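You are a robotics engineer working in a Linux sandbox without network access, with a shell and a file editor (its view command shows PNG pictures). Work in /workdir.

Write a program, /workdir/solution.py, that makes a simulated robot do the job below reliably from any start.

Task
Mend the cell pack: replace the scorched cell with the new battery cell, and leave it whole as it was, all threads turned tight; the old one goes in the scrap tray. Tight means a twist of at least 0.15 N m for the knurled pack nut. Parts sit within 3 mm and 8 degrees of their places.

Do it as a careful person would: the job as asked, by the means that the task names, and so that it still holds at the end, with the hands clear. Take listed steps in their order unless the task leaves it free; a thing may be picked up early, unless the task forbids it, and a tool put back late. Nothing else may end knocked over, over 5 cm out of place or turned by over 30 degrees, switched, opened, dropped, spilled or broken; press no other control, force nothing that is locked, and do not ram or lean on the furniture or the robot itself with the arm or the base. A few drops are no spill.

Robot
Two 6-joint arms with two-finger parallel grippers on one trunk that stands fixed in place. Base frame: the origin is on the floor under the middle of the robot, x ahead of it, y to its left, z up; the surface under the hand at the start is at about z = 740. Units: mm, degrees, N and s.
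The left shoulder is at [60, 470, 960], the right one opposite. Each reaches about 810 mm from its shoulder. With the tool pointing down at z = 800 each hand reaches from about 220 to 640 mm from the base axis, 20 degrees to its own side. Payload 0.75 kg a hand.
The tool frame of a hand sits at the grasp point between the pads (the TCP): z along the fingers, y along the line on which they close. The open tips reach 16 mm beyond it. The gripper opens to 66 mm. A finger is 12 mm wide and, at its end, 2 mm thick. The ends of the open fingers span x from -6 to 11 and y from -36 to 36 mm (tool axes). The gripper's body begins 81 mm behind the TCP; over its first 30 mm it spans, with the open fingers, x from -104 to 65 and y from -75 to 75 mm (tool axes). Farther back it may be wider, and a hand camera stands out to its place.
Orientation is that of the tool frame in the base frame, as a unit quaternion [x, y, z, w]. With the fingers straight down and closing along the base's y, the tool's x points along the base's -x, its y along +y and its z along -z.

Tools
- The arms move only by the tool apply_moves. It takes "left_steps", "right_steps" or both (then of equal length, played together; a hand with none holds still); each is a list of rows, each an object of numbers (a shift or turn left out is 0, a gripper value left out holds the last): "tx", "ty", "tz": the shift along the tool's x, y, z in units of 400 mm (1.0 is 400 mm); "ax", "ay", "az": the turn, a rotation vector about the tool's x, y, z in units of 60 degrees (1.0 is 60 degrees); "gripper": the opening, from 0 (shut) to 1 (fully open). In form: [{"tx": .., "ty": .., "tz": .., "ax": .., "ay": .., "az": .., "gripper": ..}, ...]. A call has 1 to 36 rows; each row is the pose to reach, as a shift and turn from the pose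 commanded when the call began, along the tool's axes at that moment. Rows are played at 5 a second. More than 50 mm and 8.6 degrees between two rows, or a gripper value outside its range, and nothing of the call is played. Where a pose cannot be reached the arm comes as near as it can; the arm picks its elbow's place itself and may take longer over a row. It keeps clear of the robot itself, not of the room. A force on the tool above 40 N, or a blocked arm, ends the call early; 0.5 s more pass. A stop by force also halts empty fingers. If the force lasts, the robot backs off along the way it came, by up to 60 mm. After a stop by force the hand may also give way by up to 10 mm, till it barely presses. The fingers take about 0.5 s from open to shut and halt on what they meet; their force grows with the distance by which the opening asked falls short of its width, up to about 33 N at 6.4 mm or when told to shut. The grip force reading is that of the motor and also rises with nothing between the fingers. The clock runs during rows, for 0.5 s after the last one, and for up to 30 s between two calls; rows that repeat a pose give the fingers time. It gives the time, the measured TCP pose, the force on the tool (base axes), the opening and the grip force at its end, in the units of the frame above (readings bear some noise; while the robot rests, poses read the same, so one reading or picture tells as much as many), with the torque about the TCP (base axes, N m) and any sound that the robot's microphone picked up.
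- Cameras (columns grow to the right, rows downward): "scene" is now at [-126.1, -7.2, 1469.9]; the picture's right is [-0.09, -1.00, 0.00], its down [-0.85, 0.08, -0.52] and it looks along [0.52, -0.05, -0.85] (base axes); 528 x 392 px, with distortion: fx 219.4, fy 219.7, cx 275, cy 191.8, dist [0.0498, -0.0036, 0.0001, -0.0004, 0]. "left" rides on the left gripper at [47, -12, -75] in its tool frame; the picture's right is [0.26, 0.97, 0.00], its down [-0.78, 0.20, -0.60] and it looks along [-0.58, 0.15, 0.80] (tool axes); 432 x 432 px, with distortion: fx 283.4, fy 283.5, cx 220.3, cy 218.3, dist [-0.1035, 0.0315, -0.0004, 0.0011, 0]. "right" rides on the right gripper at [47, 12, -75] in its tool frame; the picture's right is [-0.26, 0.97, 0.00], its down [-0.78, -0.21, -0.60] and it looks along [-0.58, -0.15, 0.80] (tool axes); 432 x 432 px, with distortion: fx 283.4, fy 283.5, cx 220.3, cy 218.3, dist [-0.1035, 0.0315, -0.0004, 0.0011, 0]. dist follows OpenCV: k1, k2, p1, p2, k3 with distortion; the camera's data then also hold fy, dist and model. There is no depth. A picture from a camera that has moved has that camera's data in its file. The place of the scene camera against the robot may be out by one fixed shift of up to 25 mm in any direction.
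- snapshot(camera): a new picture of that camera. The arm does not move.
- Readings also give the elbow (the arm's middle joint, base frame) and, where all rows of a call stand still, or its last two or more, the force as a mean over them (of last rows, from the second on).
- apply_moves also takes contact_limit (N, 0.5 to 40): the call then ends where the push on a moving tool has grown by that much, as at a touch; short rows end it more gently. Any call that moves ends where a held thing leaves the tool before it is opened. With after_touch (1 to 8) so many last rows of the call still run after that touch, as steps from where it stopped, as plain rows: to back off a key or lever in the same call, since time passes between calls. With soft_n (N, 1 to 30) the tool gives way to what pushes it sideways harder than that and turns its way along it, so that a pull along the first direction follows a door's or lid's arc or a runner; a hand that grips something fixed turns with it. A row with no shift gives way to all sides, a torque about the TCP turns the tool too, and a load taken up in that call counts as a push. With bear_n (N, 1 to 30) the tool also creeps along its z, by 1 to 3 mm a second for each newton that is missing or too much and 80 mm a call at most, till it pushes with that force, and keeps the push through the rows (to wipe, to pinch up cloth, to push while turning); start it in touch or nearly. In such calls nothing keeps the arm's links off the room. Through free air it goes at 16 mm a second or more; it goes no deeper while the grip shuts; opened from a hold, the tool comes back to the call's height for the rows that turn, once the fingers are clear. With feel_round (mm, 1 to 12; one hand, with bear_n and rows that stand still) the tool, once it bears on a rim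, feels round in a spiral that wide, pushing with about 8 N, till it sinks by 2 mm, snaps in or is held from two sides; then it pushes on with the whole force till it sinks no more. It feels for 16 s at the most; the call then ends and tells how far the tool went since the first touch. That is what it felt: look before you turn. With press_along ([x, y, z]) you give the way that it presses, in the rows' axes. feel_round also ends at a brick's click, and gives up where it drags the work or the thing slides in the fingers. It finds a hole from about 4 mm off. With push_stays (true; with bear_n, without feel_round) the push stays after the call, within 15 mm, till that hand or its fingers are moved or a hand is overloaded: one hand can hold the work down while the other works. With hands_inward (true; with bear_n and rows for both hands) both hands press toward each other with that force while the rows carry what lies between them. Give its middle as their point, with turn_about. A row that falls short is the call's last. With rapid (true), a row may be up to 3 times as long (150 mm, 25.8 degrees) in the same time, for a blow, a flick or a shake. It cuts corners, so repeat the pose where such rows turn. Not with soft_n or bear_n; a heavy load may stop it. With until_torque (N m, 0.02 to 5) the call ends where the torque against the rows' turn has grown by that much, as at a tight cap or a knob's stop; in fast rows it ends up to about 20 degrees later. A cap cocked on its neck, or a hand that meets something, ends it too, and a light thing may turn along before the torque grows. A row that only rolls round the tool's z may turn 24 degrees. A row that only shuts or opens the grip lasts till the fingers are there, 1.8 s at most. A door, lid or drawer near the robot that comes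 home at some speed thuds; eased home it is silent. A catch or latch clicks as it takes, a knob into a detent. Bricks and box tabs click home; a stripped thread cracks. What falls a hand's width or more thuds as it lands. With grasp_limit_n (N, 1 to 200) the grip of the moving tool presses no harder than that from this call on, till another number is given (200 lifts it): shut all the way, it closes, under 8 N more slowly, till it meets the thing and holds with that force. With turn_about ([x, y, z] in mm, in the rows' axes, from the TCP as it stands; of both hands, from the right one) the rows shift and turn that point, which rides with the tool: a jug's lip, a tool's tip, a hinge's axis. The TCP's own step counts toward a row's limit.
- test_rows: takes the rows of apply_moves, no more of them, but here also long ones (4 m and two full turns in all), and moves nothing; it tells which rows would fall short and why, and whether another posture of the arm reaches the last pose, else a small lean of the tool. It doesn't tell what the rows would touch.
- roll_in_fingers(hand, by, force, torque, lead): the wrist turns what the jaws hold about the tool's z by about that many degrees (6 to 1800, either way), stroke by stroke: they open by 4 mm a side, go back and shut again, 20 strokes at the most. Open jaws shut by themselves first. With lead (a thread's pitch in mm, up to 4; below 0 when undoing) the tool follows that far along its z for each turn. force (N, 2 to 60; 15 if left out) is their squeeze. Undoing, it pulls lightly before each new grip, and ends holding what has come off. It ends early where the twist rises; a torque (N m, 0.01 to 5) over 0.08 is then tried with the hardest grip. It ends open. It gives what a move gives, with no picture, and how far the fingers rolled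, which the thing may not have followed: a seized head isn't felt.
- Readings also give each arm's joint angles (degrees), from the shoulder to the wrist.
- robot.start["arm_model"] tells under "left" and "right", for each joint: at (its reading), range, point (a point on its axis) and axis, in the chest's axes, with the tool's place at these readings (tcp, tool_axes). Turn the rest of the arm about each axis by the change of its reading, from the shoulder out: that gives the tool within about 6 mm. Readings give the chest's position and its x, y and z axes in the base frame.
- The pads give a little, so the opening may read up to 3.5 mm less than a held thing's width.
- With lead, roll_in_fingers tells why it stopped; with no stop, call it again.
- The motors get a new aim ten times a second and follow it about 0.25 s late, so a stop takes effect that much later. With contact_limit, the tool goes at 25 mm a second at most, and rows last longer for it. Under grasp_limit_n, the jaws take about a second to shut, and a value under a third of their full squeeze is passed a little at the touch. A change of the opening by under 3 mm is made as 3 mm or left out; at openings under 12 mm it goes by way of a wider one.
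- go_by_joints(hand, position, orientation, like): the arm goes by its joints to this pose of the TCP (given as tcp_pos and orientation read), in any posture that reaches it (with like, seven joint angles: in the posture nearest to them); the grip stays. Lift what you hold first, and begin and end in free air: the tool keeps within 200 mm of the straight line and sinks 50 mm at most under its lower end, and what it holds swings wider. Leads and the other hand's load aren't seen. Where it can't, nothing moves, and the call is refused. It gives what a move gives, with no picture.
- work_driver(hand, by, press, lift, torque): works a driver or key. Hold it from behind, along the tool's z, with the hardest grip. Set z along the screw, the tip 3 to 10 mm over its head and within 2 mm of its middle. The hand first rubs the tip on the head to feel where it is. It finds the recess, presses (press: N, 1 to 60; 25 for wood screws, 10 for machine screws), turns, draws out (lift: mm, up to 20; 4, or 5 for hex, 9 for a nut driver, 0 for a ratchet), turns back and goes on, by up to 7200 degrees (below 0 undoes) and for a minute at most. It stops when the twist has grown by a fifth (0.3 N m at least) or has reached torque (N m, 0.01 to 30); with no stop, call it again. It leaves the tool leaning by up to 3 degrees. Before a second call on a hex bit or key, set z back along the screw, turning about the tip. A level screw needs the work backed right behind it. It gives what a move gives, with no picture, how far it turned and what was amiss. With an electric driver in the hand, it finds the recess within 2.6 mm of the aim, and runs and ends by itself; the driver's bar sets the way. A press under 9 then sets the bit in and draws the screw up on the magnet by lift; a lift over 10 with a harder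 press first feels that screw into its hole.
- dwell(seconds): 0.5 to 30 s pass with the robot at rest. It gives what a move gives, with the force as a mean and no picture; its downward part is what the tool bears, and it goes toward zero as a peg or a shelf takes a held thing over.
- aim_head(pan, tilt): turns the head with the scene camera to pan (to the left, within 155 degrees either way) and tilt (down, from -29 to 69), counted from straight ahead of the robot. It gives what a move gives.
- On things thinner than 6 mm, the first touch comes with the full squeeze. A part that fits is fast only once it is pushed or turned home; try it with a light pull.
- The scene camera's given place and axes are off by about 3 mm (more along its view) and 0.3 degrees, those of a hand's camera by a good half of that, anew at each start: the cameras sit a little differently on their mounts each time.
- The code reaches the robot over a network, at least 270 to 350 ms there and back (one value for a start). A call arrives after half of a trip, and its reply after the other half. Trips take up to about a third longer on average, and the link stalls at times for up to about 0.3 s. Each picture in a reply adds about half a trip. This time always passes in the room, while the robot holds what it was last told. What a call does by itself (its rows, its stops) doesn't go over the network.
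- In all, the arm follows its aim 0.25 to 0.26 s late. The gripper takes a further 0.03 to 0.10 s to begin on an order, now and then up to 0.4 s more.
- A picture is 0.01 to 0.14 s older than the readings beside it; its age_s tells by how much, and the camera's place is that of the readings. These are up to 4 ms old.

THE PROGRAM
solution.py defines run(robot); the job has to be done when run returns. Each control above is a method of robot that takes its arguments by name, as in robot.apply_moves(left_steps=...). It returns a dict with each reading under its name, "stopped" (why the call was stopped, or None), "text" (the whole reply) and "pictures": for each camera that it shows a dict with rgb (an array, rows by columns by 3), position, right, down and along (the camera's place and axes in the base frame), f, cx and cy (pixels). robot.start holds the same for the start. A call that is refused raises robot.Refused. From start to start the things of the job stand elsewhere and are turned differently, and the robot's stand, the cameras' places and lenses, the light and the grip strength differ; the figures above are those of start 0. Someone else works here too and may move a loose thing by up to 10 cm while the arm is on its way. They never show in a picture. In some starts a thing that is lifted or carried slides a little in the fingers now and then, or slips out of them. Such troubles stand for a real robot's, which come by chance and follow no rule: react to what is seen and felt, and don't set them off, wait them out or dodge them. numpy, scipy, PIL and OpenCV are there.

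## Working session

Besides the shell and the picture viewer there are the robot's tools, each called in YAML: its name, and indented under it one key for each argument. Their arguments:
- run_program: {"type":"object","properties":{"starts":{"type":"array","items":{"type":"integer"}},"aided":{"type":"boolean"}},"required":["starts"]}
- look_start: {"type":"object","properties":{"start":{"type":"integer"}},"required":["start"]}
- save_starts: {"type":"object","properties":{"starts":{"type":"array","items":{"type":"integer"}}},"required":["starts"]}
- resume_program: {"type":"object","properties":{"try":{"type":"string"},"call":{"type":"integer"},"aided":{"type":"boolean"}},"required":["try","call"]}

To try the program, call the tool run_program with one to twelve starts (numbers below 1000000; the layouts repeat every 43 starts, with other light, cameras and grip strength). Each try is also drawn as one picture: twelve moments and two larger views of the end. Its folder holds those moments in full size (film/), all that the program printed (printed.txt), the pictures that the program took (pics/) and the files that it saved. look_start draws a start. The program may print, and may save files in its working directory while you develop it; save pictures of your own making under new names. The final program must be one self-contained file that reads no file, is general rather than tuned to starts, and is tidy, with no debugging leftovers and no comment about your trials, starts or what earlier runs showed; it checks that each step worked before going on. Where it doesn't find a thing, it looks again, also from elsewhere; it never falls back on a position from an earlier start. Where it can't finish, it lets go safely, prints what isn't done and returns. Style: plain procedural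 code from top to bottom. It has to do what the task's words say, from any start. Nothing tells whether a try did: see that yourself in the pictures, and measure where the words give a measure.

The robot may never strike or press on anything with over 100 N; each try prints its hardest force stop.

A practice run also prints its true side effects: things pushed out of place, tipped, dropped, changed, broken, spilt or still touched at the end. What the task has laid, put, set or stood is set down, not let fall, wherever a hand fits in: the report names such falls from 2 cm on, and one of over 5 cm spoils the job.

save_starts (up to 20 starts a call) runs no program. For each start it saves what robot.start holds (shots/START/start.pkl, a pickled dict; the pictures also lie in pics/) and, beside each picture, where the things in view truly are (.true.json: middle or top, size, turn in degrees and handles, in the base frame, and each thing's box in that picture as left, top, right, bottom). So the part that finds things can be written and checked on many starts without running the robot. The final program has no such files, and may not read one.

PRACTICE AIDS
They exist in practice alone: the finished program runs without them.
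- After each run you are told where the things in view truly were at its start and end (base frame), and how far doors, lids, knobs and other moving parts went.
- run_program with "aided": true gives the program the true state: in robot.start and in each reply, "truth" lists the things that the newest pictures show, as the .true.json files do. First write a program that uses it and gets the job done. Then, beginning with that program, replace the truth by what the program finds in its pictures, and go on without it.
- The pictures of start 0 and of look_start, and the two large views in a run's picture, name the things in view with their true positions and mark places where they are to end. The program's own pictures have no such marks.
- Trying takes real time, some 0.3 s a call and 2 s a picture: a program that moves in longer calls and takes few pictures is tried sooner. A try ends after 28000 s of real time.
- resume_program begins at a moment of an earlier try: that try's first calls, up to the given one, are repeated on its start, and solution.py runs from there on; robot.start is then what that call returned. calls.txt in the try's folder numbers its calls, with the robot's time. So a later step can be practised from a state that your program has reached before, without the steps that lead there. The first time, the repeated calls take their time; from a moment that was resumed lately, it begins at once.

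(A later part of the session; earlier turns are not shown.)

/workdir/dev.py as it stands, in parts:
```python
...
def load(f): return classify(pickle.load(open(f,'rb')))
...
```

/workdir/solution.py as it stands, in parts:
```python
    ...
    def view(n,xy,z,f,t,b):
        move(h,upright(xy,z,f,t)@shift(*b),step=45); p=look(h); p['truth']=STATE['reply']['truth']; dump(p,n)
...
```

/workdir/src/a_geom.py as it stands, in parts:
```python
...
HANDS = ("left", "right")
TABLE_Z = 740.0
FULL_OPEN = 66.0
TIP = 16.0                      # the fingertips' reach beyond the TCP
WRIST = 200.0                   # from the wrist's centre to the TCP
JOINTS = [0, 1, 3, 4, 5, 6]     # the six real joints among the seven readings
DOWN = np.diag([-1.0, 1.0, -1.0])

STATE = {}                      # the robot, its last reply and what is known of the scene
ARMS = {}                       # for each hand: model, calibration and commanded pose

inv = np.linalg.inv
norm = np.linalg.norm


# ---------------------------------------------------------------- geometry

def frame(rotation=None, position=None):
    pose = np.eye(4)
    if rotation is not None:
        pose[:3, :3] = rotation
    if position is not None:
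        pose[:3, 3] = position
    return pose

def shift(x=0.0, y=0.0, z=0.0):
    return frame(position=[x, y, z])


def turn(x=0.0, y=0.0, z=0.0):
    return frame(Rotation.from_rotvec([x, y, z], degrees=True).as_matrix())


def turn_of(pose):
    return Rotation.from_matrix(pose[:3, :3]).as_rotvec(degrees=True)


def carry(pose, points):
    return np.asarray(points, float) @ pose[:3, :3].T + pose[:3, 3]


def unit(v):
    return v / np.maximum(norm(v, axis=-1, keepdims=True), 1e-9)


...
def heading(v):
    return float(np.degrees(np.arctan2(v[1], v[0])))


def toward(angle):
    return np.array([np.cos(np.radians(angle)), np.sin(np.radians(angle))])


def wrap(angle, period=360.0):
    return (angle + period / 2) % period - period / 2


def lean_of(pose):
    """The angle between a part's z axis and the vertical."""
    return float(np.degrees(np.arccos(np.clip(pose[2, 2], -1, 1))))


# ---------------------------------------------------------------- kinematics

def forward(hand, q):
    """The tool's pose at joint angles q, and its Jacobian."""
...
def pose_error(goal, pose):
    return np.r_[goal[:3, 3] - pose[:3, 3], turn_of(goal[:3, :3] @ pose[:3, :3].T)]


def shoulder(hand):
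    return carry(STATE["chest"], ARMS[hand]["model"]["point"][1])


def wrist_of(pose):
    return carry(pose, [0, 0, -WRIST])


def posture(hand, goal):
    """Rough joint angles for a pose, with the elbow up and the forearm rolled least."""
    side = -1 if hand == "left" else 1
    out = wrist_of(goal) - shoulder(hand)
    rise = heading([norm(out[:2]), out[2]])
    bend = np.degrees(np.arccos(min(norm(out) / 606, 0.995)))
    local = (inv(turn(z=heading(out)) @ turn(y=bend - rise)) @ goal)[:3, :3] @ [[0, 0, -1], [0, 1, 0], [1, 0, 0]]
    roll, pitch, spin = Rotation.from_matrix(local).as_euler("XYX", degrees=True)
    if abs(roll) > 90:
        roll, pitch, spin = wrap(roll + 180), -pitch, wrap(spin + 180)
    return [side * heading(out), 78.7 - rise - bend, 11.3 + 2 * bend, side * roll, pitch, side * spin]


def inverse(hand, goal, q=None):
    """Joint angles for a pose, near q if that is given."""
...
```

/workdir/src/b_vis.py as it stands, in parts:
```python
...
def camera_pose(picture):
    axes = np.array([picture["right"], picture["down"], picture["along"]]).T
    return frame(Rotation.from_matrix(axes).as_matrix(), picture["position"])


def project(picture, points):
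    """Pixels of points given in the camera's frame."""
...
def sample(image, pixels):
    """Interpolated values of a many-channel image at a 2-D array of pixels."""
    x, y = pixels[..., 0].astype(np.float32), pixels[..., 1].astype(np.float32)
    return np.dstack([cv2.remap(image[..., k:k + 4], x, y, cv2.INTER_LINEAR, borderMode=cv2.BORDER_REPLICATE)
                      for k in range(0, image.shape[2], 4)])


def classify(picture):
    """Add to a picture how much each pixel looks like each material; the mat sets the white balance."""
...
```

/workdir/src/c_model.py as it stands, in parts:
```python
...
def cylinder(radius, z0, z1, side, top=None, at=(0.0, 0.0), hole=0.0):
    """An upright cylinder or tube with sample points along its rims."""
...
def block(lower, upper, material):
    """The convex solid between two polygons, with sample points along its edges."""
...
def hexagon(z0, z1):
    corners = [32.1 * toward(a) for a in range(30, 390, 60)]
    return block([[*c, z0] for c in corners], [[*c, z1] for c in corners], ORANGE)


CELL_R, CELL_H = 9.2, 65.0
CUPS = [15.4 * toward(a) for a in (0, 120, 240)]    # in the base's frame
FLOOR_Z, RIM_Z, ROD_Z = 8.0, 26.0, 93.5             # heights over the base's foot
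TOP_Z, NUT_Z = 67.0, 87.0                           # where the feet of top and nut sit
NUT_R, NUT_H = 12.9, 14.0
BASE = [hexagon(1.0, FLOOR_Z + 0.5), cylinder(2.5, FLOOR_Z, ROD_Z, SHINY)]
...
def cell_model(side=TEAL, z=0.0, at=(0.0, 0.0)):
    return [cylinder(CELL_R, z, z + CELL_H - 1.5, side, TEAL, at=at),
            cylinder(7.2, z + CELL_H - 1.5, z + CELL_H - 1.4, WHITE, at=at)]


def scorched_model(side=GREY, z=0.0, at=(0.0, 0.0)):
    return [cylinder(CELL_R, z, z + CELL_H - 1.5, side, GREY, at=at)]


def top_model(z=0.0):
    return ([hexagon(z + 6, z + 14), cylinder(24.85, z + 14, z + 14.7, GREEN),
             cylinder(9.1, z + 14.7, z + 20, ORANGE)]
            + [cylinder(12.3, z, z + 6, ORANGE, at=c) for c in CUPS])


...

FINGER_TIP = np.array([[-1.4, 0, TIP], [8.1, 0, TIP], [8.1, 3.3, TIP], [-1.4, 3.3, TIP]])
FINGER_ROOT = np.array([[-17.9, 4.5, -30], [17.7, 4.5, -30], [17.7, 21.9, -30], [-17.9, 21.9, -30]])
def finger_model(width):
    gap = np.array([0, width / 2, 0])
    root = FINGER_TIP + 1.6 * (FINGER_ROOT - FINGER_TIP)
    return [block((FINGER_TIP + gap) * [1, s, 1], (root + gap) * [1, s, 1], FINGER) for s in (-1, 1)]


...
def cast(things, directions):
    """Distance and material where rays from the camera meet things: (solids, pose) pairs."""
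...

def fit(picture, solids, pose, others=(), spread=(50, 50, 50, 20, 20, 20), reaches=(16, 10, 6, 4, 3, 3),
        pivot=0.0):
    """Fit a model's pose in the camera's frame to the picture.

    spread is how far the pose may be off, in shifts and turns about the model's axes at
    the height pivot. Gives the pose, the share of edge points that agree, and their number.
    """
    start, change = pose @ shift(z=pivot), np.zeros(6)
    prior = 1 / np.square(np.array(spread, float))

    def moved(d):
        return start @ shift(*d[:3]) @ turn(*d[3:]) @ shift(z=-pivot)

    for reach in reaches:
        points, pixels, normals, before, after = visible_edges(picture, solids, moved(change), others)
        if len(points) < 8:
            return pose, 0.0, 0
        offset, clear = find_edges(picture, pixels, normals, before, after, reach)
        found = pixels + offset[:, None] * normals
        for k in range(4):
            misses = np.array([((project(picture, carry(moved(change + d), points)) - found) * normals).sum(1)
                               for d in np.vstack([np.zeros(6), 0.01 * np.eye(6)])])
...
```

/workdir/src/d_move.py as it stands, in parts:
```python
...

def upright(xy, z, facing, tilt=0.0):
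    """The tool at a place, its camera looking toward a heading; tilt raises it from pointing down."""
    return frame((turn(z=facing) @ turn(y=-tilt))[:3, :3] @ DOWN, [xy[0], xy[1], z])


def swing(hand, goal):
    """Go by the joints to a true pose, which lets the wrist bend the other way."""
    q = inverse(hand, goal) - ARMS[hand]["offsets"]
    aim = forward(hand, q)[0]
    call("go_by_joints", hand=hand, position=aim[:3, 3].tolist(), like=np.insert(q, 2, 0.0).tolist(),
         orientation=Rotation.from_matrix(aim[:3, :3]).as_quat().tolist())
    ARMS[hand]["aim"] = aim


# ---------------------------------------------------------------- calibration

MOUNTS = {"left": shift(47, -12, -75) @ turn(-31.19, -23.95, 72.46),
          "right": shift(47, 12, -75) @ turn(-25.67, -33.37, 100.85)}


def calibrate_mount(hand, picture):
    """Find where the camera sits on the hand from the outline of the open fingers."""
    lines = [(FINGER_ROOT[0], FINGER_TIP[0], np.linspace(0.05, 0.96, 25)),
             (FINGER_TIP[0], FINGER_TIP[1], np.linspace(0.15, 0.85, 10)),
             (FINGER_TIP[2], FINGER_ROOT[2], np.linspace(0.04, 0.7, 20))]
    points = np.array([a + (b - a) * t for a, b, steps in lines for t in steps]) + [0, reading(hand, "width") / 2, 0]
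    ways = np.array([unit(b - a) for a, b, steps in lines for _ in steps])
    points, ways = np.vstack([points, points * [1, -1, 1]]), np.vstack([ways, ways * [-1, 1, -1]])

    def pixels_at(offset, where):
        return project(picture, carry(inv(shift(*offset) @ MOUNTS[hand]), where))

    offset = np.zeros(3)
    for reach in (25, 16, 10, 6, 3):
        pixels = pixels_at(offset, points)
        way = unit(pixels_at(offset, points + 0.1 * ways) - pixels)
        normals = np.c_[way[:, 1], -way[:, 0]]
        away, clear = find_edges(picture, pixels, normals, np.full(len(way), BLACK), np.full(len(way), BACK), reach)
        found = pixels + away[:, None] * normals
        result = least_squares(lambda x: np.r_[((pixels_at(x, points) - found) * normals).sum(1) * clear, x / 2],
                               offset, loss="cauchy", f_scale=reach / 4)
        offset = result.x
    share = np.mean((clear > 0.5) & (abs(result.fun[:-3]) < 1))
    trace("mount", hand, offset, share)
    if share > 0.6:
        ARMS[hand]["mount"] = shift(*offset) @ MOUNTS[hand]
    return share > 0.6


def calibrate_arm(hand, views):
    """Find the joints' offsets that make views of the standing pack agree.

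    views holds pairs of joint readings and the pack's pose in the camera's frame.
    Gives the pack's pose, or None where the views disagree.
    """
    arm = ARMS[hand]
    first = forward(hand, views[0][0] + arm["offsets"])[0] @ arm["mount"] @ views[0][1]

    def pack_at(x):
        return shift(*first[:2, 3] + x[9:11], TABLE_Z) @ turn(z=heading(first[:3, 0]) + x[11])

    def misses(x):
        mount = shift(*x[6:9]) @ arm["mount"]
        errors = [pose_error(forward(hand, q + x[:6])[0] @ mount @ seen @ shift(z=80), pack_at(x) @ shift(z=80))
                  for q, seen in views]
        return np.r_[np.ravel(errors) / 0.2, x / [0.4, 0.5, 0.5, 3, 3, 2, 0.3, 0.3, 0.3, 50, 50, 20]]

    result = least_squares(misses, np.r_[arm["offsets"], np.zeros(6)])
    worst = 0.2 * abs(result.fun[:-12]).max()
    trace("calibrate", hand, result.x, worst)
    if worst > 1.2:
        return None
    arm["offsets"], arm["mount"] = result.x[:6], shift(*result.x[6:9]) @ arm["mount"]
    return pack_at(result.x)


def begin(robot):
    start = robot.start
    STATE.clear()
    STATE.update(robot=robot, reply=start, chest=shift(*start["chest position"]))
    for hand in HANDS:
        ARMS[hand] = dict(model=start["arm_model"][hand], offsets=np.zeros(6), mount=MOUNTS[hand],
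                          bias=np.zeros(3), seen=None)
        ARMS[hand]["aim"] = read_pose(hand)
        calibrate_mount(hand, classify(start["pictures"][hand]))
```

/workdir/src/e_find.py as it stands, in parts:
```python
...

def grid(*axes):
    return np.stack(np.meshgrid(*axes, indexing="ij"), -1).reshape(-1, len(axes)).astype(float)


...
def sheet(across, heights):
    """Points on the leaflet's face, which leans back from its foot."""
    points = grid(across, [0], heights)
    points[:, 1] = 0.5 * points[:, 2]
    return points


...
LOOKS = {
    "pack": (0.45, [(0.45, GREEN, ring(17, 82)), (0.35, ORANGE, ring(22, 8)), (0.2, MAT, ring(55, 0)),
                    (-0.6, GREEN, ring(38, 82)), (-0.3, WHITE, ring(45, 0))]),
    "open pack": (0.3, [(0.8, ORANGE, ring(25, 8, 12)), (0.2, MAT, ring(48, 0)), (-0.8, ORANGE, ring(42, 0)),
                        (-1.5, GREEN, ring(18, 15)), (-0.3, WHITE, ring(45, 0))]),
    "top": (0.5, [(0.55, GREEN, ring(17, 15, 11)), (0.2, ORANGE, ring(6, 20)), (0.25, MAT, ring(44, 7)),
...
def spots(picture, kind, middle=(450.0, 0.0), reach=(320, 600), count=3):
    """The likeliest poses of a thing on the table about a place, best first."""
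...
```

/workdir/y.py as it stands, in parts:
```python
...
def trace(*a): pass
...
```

```bash
cd /workdir && python3 - <<'E'
s=open('src/a_geom.py').read()
s=s.replace('''STATE = {}                      # the robot, its last reply and what is known of the scene
ARMS = {}                       # for each hand: model, calibration and commanded pose
''','''STATE = {}                      # the robot, its last reply and the plan
ARMS = {}                       # for each hand: model, calibration, commanded pose and load
PLACES = {}                     # the poses of the things that stand on the table
FITTED = set()                  # the parts in the pack, of "old", "new", "top" and "nut"
''')
s=s.replace('''norm = np.linalg.norm

''','''norm = np.linalg.norm


class Setback(Exception):
    """A step did not work out and has to be begun again."""


def require(condition, complaint):
    if not condition:
        raise Setback(complaint)

''',1)
s=s.replace('''# ---------------------------------------------------------------- kinematics
''','''def upright(xy, z, facing, tilt=0.0):
    """The tool at a place, its camera looking toward a heading; tilt raises it from pointing down."""
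    return frame((turn(z=facing) @ turn(y=-tilt))[:3, :3] @ DOWN, [xy[0], xy[1], z])


def facing_of(pose):
    return heading(pose[:3, 1]) - 90


def grid(*axes):
    return np.stack(np.meshgrid(*axes, indexing="ij"), -1).reshape(-1, len(axes)).astype(float)


def ring(radius, z, count=8):
    return np.array([[*radius * toward(360 * k / count), z] for k in range(count)])


def fractions(count):
    """Equal steps up to 1, more than count of them."""
    return np.linspace(0, 1, int(count) + 2)[1:]


# ---------------------------------------------------------------- kinematics
''')
s=s.replace('''def posture(hand, goal):''','''def outward(hand, place):
    """The heading from a shoulder to a place."""
    return heading(np.asarray(place)[:2] - shoulder(hand)[:2])


def posture(hand, goal):''')
s+='''def reaches(hand, pose, sideways=False, limit=REACH):
    """Whether an arm reaches a pose with some play; only sideways may the wrist bend upward."""
    out = wrist_of(pose) - shoulder(hand)
    if norm(out) > limit or norm(out[:2]) < 190:
        return False
    q = posture(hand, pose)
    return q[1] < 67 and abs(q[5]) < 166 and (abs(q[4]) > 12 if sideways else 20 < q[4] < 120)


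def within_reach(hand, pose):
    """A pose drawn toward the shoulder as far as the arm needs it."""
    out = wrist_of(pose) - shoulder(hand)
    return shift(*unit(out[:2]) * min(0, np.sqrt(REACH ** 2 - out[2] ** 2) - norm(out[:2]))) @ pose


def line(hand, start, end, step):
    """Poses along a straight line, turning the way that the wrist's range allows."""
    first, last = (outward(hand, wrist_of(p)) + wrap(facing_of(p) - outward(hand, wrist_of(p))) for p in (start, end))
    spin = last - first if abs(last - first) < 345 else 0.0
    rest = turn_of(inv(turn(z=spin) @ start) @ end)
    return [frame((turn(z=spin * t) @ start @ turn(*rest * t))[:3, :3], start[:3, 3] * (1 - t) + end[:3, 3] * t)
            for t in fractions(max(norm(end[:3, 3] - start[:3, 3]) / step, (abs(spin) + norm(rest)) / 8))]


'''
s=s.replace("JOINTS = [0","REACH = 596.0                   # from the shoulder to the wrist's centre, at most\nJOINTS = [0")
open('src/a_geom.py','w').write(s)

s=open('src/c_model.py').read()
s=s.replace('''    return ([hexagon(z + 6, z + 14), cylinder(24.85, z + 14, z + 14.7, GREEN),
             cylinder(9.1, z + 14.7, z + 20, ORANGE)]
            + [cylinder(12.3, z, z + 6, ORANGE, at=c) for c in CUPS])''','''    chip = np.array([[15, -3.7, z + 14.7], [19, -3.7, z + 14.7], [19, 3.7, z + 14.7], [15, 3.7, z + 14.7]])
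    return ([hexagon(z + 6, z + 14), cylinder(24.85, z + 14, z + 14.7, GREEN),
             cylinder(9.1, z + 14.7, z + 20, ORANGE)]
            + [cylinder(12.3, z, z + 6, ORANGE, at=c) for c in CUPS]
            + [block(carry(turn(z=a), chip), carry(turn(z=a), chip + [0, 0, 1]), GREY) for a in (0, 120, 240)])''')
s=s.replace('''FINGER_TIP = np''','''def model_of(name):
    """The solids of a thing. In the pack, the cells' mirroring sides and the nut only hide what is behind."""
    if name != "pack":
        return {"old": scorched_model, "new": cell_model, "top": top_model, "nut": nut_model}[name]()
    parts = {"old": scorched_model(SHINY, FLOOR_Z, CUPS[0]), "new": cell_model(SHINY, FLOOR_Z, CUPS[0]),
             "top": top_model(TOP_Z), "nut": [cylinder(NUT_R + 0.5, NUT_Z + 1, NUT_Z + NUT_H + 5, SHINY)]}
    solids = BASE + cell_model(SHINY, FLOOR_Z, CUPS[1]) + cell_model(SHINY, FLOOR_Z, CUPS[2])
    return solids + [solid for part in sorted(FITTED) for solid in parts[part]]


FINGER_TIP = np''',1)
s=s.replace("reaches=(16","searches=(16").replace("for reach in reaches:","for reach in searches:")
open('src/c_model.py','w').write(s)

s=open('src/e_find.py').read()
i=s.index("def grid"); j=s.index("def rim")
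s=s[:i]+s[j:]
open('src/d_find.py','w').write(s)
E
rm src/e_find.py; mv src/d_move.py /tmp/d_move_old.py
cat > src/e_move.py <<'E'
# ---------------------------------------------------------------- moving

TOUCH = 7.0     # a push that exceeds the joints' friction


def call(name, **arguments):
    """Call the robot and keep its readings."""
    reply = getattr(STATE["robot"], name)(**arguments)
    if "left_tcp_pos" in reply:
        STATE["reply"] = reply
        for arm in ARMS.values():
            arm["seen"] = None
    return reply


def reading(hand, name):
    return STATE["reply"][hand + "_" + name]


def joints(hand):
    return np.array(reading(hand, "joint angles"))[JOINTS]


def read_pose(hand):
    """The tool's pose as the motors tell it; the camera's place tells it most finely."""
    arm = ARMS[hand]
    if arm["seen"] is not None:
        return arm["seen"]
    return frame(Rotation.from_quat(reading(hand, "orientation")).as_matrix(), reading(hand, "tcp_pos") + arm["bias"])


def angles(hand):
    """The joint readings, as finely as they are known."""
    return inverse(hand, read_pose(hand), joints(hand))


def tool(hand):
    """The tool's true pose."""
    return forward(hand, angles(hand) + ARMS[hand]["offsets"])[0]


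def lack(hand, goal, depth=TIP):
    """What a point on the tool's axis lacks to its goal: shifts and turns in the tool's axes."""
    error = inv(tool(hand) @ shift(z=depth)) @ goal @ shift(z=depth)
    return np.r_[error[:3, 3] @ error[:3, :3], turn_of(error)]


def pushing(hand):
    """The force with which the tool presses downward, friction included."""
    return reading(hand, "wrist_force")[2]


def fell_short(reply):
    return bool(reply["stopped"]) or "out of reach" in reply["text"]


def play(hand, aims, opening=None, **options):
    """Command poses as the motors reckon them, keep track of the last, and notice a lost load."""
    arm = ARMS[hand]
    rows = []
    for aim in aims:
        step = inv(arm["aim"]) @ aim
        values = np.r_[step[:3, 3] / 400, turn_of(step) / 60]
        rows.append(dict(zip(("tx", "ty", "tz", "ax", "ay", "az"), map(float, values))))
        if opening is not None:
            rows[-1]["gripper"] = float(np.clip(opening / FULL_OPEN, 0, 1))
    reply = call("apply_moves", **{hand + "_steps": rows}, **options)
    pose, lead = read_pose(hand), np.zeros(6)
    if not fell_short(reply):
        lead = np.clip(pose_error(aims[-1], pose), [-9, -9, -20, -2, -2, -3], [9, 9, 22, 2, 2, 3])
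        trace_if(abs(lead - pose_error(aims[-1], pose)).max() > 0, "clipped", hand, pose_error(aims[-1], pose))
    arm["aim"] = frame(turn(*lead[3:])[:3, :3] @ pose[:3, :3], pose[:3, 3] + lead[:3])
    if arm["load"] and reading(hand, "width") < 0.6 * GRIPS[arm["load"]]["width"]:
        name, arm["load"] = arm["load"], None
        PLACES.pop(name, None)
        FITTED.discard(name)
        raise Setback(f"{TITLES[name]} slipped out of the fingers")
    return reply


def glide(hand, q, opening=None, step=30.0):
    """Command a straight line to the pose of joint angles q."""
    aims = line(hand, ARMS[hand]["aim"], forward(hand, q)[0], step)
    return not any(fell_short(play(hand, aims[max(k - 1, 0):k + 20], opening)) for k in range(0, len(aims), 20))


def move(hand, goal, opening=None, step=30.0):
    """Go straight to a true pose, allowing for the friction in the shoulder."""
    near = norm(lack(hand, goal)[3:]) < 45
    q = inverse(hand, goal, joints(hand) if near else None) - ARMS[hand]["offsets"]
    q[1] += np.interp(q[1] - joints(hand)[1], [-0.5, 0.5], [-0.9, -0.1])
    return glide(hand, q, opening, step)


def swing(hand, goal):
    """Go by the joints to a true pose, which lets the wrist bend the other way."""
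    q = inverse(hand, goal) - ARMS[hand]["offsets"]
    aim = forward(hand, q)[0]
    reply = call("go_by_joints", hand=hand, position=aim[:3, 3].tolist(), like=np.insert(q, 2, 0.0).tolist(),
                 orientation=Rotation.from_matrix(aim[:3, :3]).as_quat().tolist())
    ARMS[hand]["aim"] = read_pose(hand) if reply["stopped"] else aim
    require(not reply["stopped"], f"the {hand} arm met something")


def steer(hand, goal, depth=TIP, advance=0.0):
    """Swivel the wrist to bring a point of the tool onto the goal's axis, and advance along it.

    The wrist makes the fine moves because the shoulder and the elbow stick and slip.
    """
    error = lack(hand, goal, depth)
    swivel = np.degrees(0.8 * np.array([-error[1], error[0]]) / (WRIST + depth))
    spin = error[5] * (abs(error[5]) > 0.4)
    aims = [shift(*goal[:3, 2] * advance * t) @ ARMS[hand]["aim"]
            @ shift(z=-WRIST) @ turn(*swivel * t, spin * t) @ shift(z=WRIST)
            for t in fractions(max(abs(advance) / 4, abs(spin) / 6))]
    going = not fell_short(play(hand, aims))
    trace("steer", hand, lack(hand, goal, depth), reading(hand, "wrist_force"), turn_of(inv(read_pose(hand)) @ ARMS[hand]["aim"]))
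    return going and norm(reading(hand, "wrist_force") * np.array([0.7, 0.7, 1])) < 16


def settle(hand, goal, near=1.0, along=3.0, depth=TIP):
    """Go to a true pose in free air and correct the soft joints' lag."""
    going = norm(lack(hand, goal)) < 12 or move(hand, goal)
    for _ in range(10):
        error, wrist = lack(hand, goal, depth), lack(hand, goal, -WRIST)
        if not going:
            break
        if norm(wrist[:2]) > 4 + near or abs(error[2]) > along + 3:
            q = angles(hand)
            change = inverse(hand, goal, q) - ARMS[hand]["offsets"] - q
            going = glide(hand, inverse(hand, ARMS[hand]["aim"], q) + change, step=8) and abs(pushing(hand)) < 14
            trace("shove", hand, lack(hand, goal, depth), reading(hand, "wrist_force"))
        elif norm(error[:2]) > near or abs(error[2]) > along or abs(error[5]) > 0.5 + near:
            going = steer(hand, goal, depth, error[2] * (abs(error[2]) > along))
        else:
            break
    error = lack(hand, goal, depth)
    require(norm(error[:2]) < near + 2.5 and abs(error[2]) < along + 3, f"the {hand} hand can't get to its place")


def approach(hand, goal, near=0.8, depth=TIP):
    """Advance along the goal's axis to the goal or to a touch; give the distance that is left."""
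    patience = 3
    for _ in range(20):
        error = lack(hand, goal, depth)
        patience -= error[2] < 1.2
        if patience < 0 or (error[2] < 1.2 and norm(error[:2]) < near) or pushing(hand) > TOUCH + 2:
            break
        if not steer(hand, goal, depth, np.interp(error[2], [1.1, 1.2, 6, 12, 40], [0, 1.5, 3.5, 5, 20])):
            break
    return lack(hand, goal, depth)[2]


def lower(hand, height):
    """Go down until the tool presses, or well past a height; give how far above that it stopped."""
    for _ in range(25):
        left = tool(hand)[2, 3] - height
        trace("lower", hand, left, reading(hand, "wrist_force"))
        if pushing(hand) > TOUCH + 3 * (left > 3) or left < -8:
            break
        drop = np.clip(left / 2, 3, 8)
        play(hand, [shift(z=-drop * t) @ ARMS[hand]["aim"] for t in fractions(drop / 4)])
    return tool(hand)[2, 3] - height


def withdraw(hand, distance):
    """Draw back along the tool's axis, after taking up the slack of shoulder and elbow."""
    aim = ARMS[hand]["aim"]
    start = inverse(hand, aim, joints(hand))
    end = inverse(hand, shift(*tool(hand)[:3, 2] * -distance) @ aim, start)
    slack = np.array([0, 0.7, 0.5, 0, 0, 0])
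    slack = np.clip(end - start, -slack, slack)
    play(hand, [forward(hand, start + slack + (end - start) * t)[0] for t in (0, 0, 0.5, 1)])


def back_off(hand, distance, depth=TIP):
    """Go back along the tool's axis, keeping a point of the tool on its line."""
    start = tool(hand)
    withdraw(hand, 5)
    for _ in range(16):
        if lack(hand, start)[2] > distance or not steer(hand, start, depth, -6):
            break
    return lack(hand, start)[2] > distance


def roll(hand, angle, step=15.0, **options):
    """Turn the wrist about the tool's axis; a positive angle tightens."""
    return play(hand, [ARMS[hand]["aim"] @ turn(z=angle * t) for t in fractions(abs(angle) / step)], **options)


def grip(hand, opening):
    """Set the fingers, and give the width at which they come to rest."""
    if opening > 0:
        ARMS[hand]["load"] = None
    play(hand, [ARMS[hand]["aim"]] * 3, opening)
    return reading(hand, "width")


E
cat > src/f_room.py <<'E'
# ---------------------------------------------------------------- room to move

DECK = np.vstack([grid([177], range(-420, 421, 10), [795, 815]), grid([117, 147, 177], range(-420, 421, 10), [838])])
CORNERS = grid(*[[-1, 0, 1]] * 3)


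def outline(name):
    """Points on the outside of a thing, in its own frame."""
    if name == "leaflet":
        return sheet(range(-217, 218, 14), range(0, 267, 14))
    if name == "tray":
        return np.vstack([grid([-70, 70], range(-55, 56, 11), [15, 35]), grid(range(-70, 71, 10), [-55, 55], [15, 35])])
    rings = {"pack": [(32, 0), (28, 26), (25, 55), (32, 81), (NUT_R, NUT_Z + NUT_H)],
             "top": [(28, 0), (32, 14), (9, 20)], "nut": [(NUT_R, 0), (NUT_R, NUT_H)]}
    return np.vstack([ring(r, z, 12) for r, z in rings.get(name, [(CELL_R, z) for z in (0, 22, 44, CELL_H)])])


OUTLINES = {name: outline(name) for name in LOOKS}


def hand_boxes(opening, load=None, held=None):
    """Middles and half sizes of boxes round a gripper and its load, in the tool's frame."""
    half = opening / 2
    spans = [(-6, 11, half + 9, -5, TIP), (-18, 18, half + 22, -30, -5), (-28, 25, half + 27, -75, -30),
             (-22, 16, 75, -96, -75), (-115, -40, 22, -137, -95), (15, 66, 34, -95, -72), (-42, 42, 42, -240, -96)]
    boxes = [[[x0, -y, z0], [x1, y, z1]] for x0, x1, y, z0, z1 in spans]
    if load:
        points = carry(held, OUTLINES[load])
        boxes.append([points.min(0), points.max(0)])
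    low, high = np.swapaxes(boxes, 0, 1)
    return (high + low) / 2, (high - low) / 2


def hand_points(pose, opening=FULL_OPEN):
    middles, halves = hand_boxes(opening)
    return carry(pose, (middles[:, None] + halves[:, None] * CORNERS).reshape(-1, 3))


def obstacles(*but):
    """Points on the robot's deck and on the things on the table, but for the named ones."""
    return np.vstack([DECK] + [carry(pose, OUTLINES[name]) for name, pose in PLACES.items() if name not in but])


def room(poses, boxes, points):
    """The least distance, up to 40, from boxes that ride on the tool at some poses to points."""
    least = 40.0
    for pose in poses:
        local = carry(inv(pose), points)
        local = local[norm(local[:, :2], axis=1) < 160]
        beyond = abs(local[:, None] - boxes[0]) - boxes[1]
        least = np.min(norm(np.maximum(beyond, 0), axis=2) + np.minimum(beyond.max(2), 0), initial=least)
    return least


def travel(hand, goal, opening=None):
    """Go to a true pose, rising on the way no higher than is needed to clear everything."""
    arm, start = ARMS[hand], tool(hand)
    boxes = hand_boxes(max(reading(hand, "width"), opening or 0), arm["load"], arm["held"])
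    points, routes = obstacles(arm["load"]), []
    for level in max(start[2, 3], goal[2, 3]) + np.arange(0, 161, 20):
        ends = [within_reach(hand, shift(z=level - p[2, 3]) @ p) for p in (start, goal)]
        routes.append((room(line(hand, *ends, 15), boxes, points), ends))
        if routes[-1][0] > 18 or level > 1020:
            break
    first, last = max(routes, key=lambda route: route[0])[1]
    stops = [first] * int(first[2, 3] > start[2, 3] + 8) + [last] * int(last[2, 3] > goal[2, 3] + 8)
    for stop in stops + [within_reach(hand, goal)]:
        move(hand, stop, opening, 20 if arm["load"] else 35)
        require(norm(lack(hand, stop)) < 25, f"the {hand} arm was stopped on its way")


def home(hand):
    place = (250, 330 if hand == "left" else -330)
    return upright(place, 1040, outward(hand, place))


def go_home(hand):
    if norm(lack(hand, home(hand))) > 40:
        travel(hand, home(hand))


E
cat > src/g_look.py <<'E'
# ---------------------------------------------------------------- looking

MOUNTS = {"left": shift(47, -12, -75) @ turn(-31.19, -23.95, 72.46),
          "right": shift(47, 12, -75) @ turn(-25.67, -33.37, 100.85)}


def look(hand):
    """A hand camera's picture, with the camera's true pose and what hides part of the view.

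    The picture's data refine the tool's pose, and it shows how a load sits in the fingers.
    """
    arm = ARMS[hand]
    picture = classify(call("snapshot", camera=hand)["pictures"][hand])
    arm["seen"] = camera_pose(picture) @ inv(MOUNTS[hand])
    arm["bias"] = 0.5 * arm["bias"] + 0.5 * (arm["seen"][:3, 3] - reading(hand, "tcp_pos"))
    picture["q"] = angles(hand)
    picture["pose"] = tool(hand) @ arm["mount"]
    picture["hiding"] = [(finger_model(reading(hand, "width")), inv(arm["mount"]))]
    if arm["load"]:
        measure_load(hand, picture)
        picture["hiding"].append((model_of(arm["load"]), inv(arm["mount"]) @ arm["held"]))
    trace_picture(picture)
    return picture


def measure_load(hand, picture):
    """Refit the pose of a held thing, which can slide and pivot between the pads."""
    arm = ARMS[hand]
    name, pivot = arm["load"], GRIPS[arm["load"]]["height"]
    axes = frame(turn(z=heading(arm["held"][1, :3]) - 90)[:3, :3], [0, 0, pivot])
    for slide, searches in ((1, (10, 6, 4, 3, 3)), (4, (30, 20, 12, 8, 5, 3, 3))):
        pose, share, count = fit(picture, model_of(name), inv(arm["mount"]) @ arm["held"], picture["hiding"],
                                 (2 * slide, 0.4, 1.5 * slide, 0.1, 3 * slide, 0.5), searches, axes)
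        trace("load", name, share, count, (arm["mount"] @ pose)[:3, 3], (arm["mount"] @ pose)[:2, 2] * 57.3)
        if share > 0.45 and count > 15:
            arm["held"] = arm["mount"] @ pose
            return


def recognise(picture, name, spread):
    """A thing's pose in the camera's frame: where it was, or else wherever the picture shows it."""
    hexagonal = name in ("pack", "top")
    kind = "open pack" if name == "pack" and "top" not in FITTED else name
    period = 360 if kind == "open pack" else 120
    camera, solids, axes = inv(picture["pose"]), model_of(name), shift(z=GRIPS[name]["height"])

    def best_fit(guess, step, searches):
        fits = [fit(picture, solids, camera @ guess @ turn(z=a), picture["hiding"], spread, searches, axes)
                for a in (range(0, period, step) if hexagonal else [0])]
        most = max(share * count for _, share, count in fits)
        pose, share, count = next(f for f in fits if f[1] * f[2] >= 0.97 * most)
        trace("fit", kind, share, count, [f[2] for f in fits], (picture["pose"] @ pose)[:3, 3], lean_of(picture["pose"] @ pose))
        return pose if share > 0.5 and count > 25 else None

    pose = best_fit(PLACES[name], 60, (16, 10, 6, 4, 3, 3)) if name in PLACES else None
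    if pose is None:
        for guess in spots(picture, kind, ground_seen(picture), (240, 240)):
            pose = best_fit(guess, 20, (16, 10, 6, 4, 3, 3)) if plausible(name, guess) else None
            if pose is not None:
                break
    return pose


def ground_seen(picture):
    """Where a camera's axis meets the table."""
    place, along = picture["pose"][:3, 3], picture["pose"][:3, 2]
    return place[:2] + along[:2] * (place[2] - TABLE_Z) / max(-along[2], 0.5)


def plausible(name, pose):
    """Whether a thing can stand there: not on the leaflet, whose pictures look like it, nor in the pack."""
    if name != "leaflet" and "leaflet" in PLACES:
        x, y, _ = carry(inv(PLACES["leaflet"]), pose[:3, 3])
        if abs(x) < 260 and y > 0:
            return False
    return name in ("pack", "leaflet") or "pack" not in PLACES or norm(pose[:2, 3] - PLACES["pack"][:2, 3]) > 35


def sight(hand, name, picture=None):
    """Look at a thing and note where it stands; tell whether it was seen."""
    picture = picture or look(hand)
    firm = name == "top" or (name == "pack" and "top" in FITTED)
    pose = recognise(picture, name, (30, 30, 3, 1, 1, 20) if firm else (30, 30, 0.2, 0.05, 0.05, 20))
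    if pose is None:
        return False
    pose, height = picture["pose"] @ pose, GRIPS[name]["height"]
    PLACES[name] = shift(*carry(pose, [0, 0, height]) - [0, 0, height]) @ turn(z=heading(pose[:3, 0]))
    require(lean_of(pose) < 6, f"{TITLES[name]} stands askew")
    return True


def ground_is(picture, material, place, radius):
    """How much of the ground about a place looks like a material, as far as it is in view."""
    seen = carry(inv(picture["pose"]), place + np.vstack([ring(r * radius, 0, 12) for r in (0.3, 0.65, 1)]))
    pixels = project(picture, seen)
    shown = (cast(picture["hiding"], unit(seen))[1] == BACK) & (abs(pixels - picture["cx"]) < picture["cx"]).all(1)
    return sample(picture["like"], pixels[None])[0, shown, material].mean() if shown.sum() > 3 else 1.0


def viewpoint(hand, point, distance, spin=0.0, least=0.0):
    """A free pose that shows a point between the open fingers, leaning outward as the reach demands."""
    radial = outward(hand, point)
    poses = [upright(point[:2], point[2], radial, lean) @ turn(z=-spin - more) @ shift(15, 0, -distance)
             for lean in np.arange(least, 56, 5) for more in (0, -30, 30, -60, 60, -90, 90)]
    points, boxes = obstacles(), hand_boxes(FULL_OPEN)
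    return next((p for p in poses if reaches(hand, p) and room([p], boxes, points) > 15), None)


def survey():
    """Look over the table with the scene camera, and note what is new or has been moved."""
    picture = STATE["scene"] = classify(call("snapshot", camera="scene")["pictures"]["scene"])
    picture.update(pose=shift(*STATE["scene shift"]) @ camera_pose(picture), hiding=[])
    trace_picture(picture)
    for name in ("leaflet", "tray", "pack", "top", "new", "old", "nut"):
        if name in FITTED or (name == "leaflet" and name in PLACES) or (name == "old" and STATE["scrapped"]):
            continue
        kind = "open pack" if name == "pack" and "top" not in FITTED else name
        found = [pose for pose in spots(picture, kind) if plausible(name, pose)]
        stayed = name != "tray" and name in PLACES and any(norm(p[:2, 3] - PLACES[name][:2, 3]) < 15 for p in found)
        if found and not stayed:
            PLACES[name] = found[0]


def search(name):
    """Look for a thing with the hand cameras, all over the mat."""
    places = [p for p in grid([260, 420, 560], range(-375, 376, 150), [TABLE_Z + 40])
              if ground_is(STATE["scene"], MAT, p, 60) > 0.3]
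    middle = PLACES["pack"][:3, 3] if "pack" in PLACES else np.array([350, 0, TABLE_Z])
    for place in sorted(places, key=lambda p: norm(p - middle)):
        hand, other = HANDS if place[1] > 0 else HANDS[::-1]
        pose = viewpoint(hand, place, 170)
        if pose is not None:
            go_home(other)
            travel(hand, pose, FULL_OPEN)
            if sight(hand, name):
                return
    raise Setback(f"{TITLES[name]} is not to be seen")


# ---------------------------------------------------------------- calibration

E
python3 - <<'E'
s=open('/tmp/d_move_old.py').read()
a=s[s.index("def calibrate_mount"):s.index("def calibrate_arm")]
b=s[s.index("def calibrate_arm"):s.index("def begin")].replace("def calibrate_arm","def solve_offsets")
open('/workdir/src/g_look.py','a').write(a+b+'''def calibrate_arm(hand):
    """Look at the pack from several sides to learn how the arm's readings err."""
    arm, views = ARMS[hand], []
    for distance, spin, least in ((130, 0, 5), (65, -60, 0), (60, 60, 0), (60, 0, 35), (60, 0, 0)):
        pose = viewpoint(hand, carry(PLACES["pack"], [0, 0, 81]), distance, spin, least)
        if pose is None:
            continue
        travel(hand, pose, FULL_OPEN)
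        picture = look(hand)
        if not views:
            calibrate_mount(hand, picture)
        seen = recognise(picture, "pack", (50, 50, 20, 5, 5, 20))
        if seen is None:
            del PLACES["pack"]
            raise Setback("the pack is not where it was")
        views.append((picture["q"], seen))
        pack = solve_offsets(hand, views[1:] or views)
        require(pack is not None, "the views of the pack disagree")
        PLACES["pack"] = pack
    require(len(views) > 2, f"the {hand} hand can't get a view of the pack")
    arm["pack"] = PLACES["pack"][:2, 3]
    go_home(hand)


def join_frames(scene_pack):
    """Turn both arms' frames about their shoulders, and shift the scene camera's, to agree on the pack."""
    ways = [np.radians(1) * np.array([[0, -1], [1, 0]]) @ (ARMS[h]["pack"] - shoulder(h)[:2]) for h in HANDS]
    gap = ARMS["right"]["pack"] - ARMS["left"]["pack"]
    trace("join", gap)
    if norm(gap) < 30:
        matrix = np.c_[ways[0], -ways[1]]
        turns = np.linalg.solve(matrix.T @ matrix + 2 * np.eye(2), matrix.T @ gap)
        for hand, angle in zip(HANDS, turns):
            ARMS[hand]["offsets"][0] += angle * np.sign(ARMS[hand]["model"]["axis"][0][2])
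        PLACES["pack"] = frame(PLACES["pack"][:3, :3], [*ARMS["left"]["pack"] + ways[0] * turns[0], TABLE_Z])
    error = PLACES["pack"][:2, 3] - scene_pack[:2, 3]
    if norm(error) < 35:
        STATE["scene shift"] = error
        PLACES.update({name: shift(*error) @ pose for name, pose in PLACES.items() if name != "pack"})


''')
s=open('/workdir/src/c_model.py').read()
s=s.replace('''def fit(picture, solids, pose, others=(), spread=(50, 50, 50, 20, 20, 20), searches=(16, 10, 6, 4, 3, 3),
        pivot=0.0):''','''def fit(picture, solids, pose, others, spread, searches, axes):''')
s=s.replace('''    spread is how far the pose may be off, in shifts and turns about the model's axes at
    the height pivot. Gives the pose, the share of edge points that agree, and their number.''','''    spread is how far the pose may be off, in shifts and turns about axes in the model, and
    searches how many pixels far edges are sought, round by round. Gives the pose, the share
    of edge points that agree, and their number.''')
s=s.replace("pose @ shift(z=pivot), np","pose @ axes, np").replace("@ shift(z=-pivot)","@ inv(axes)")
open('/workdir/src/c_model.py','w').write(s)
E
```

```text
(no output)
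```

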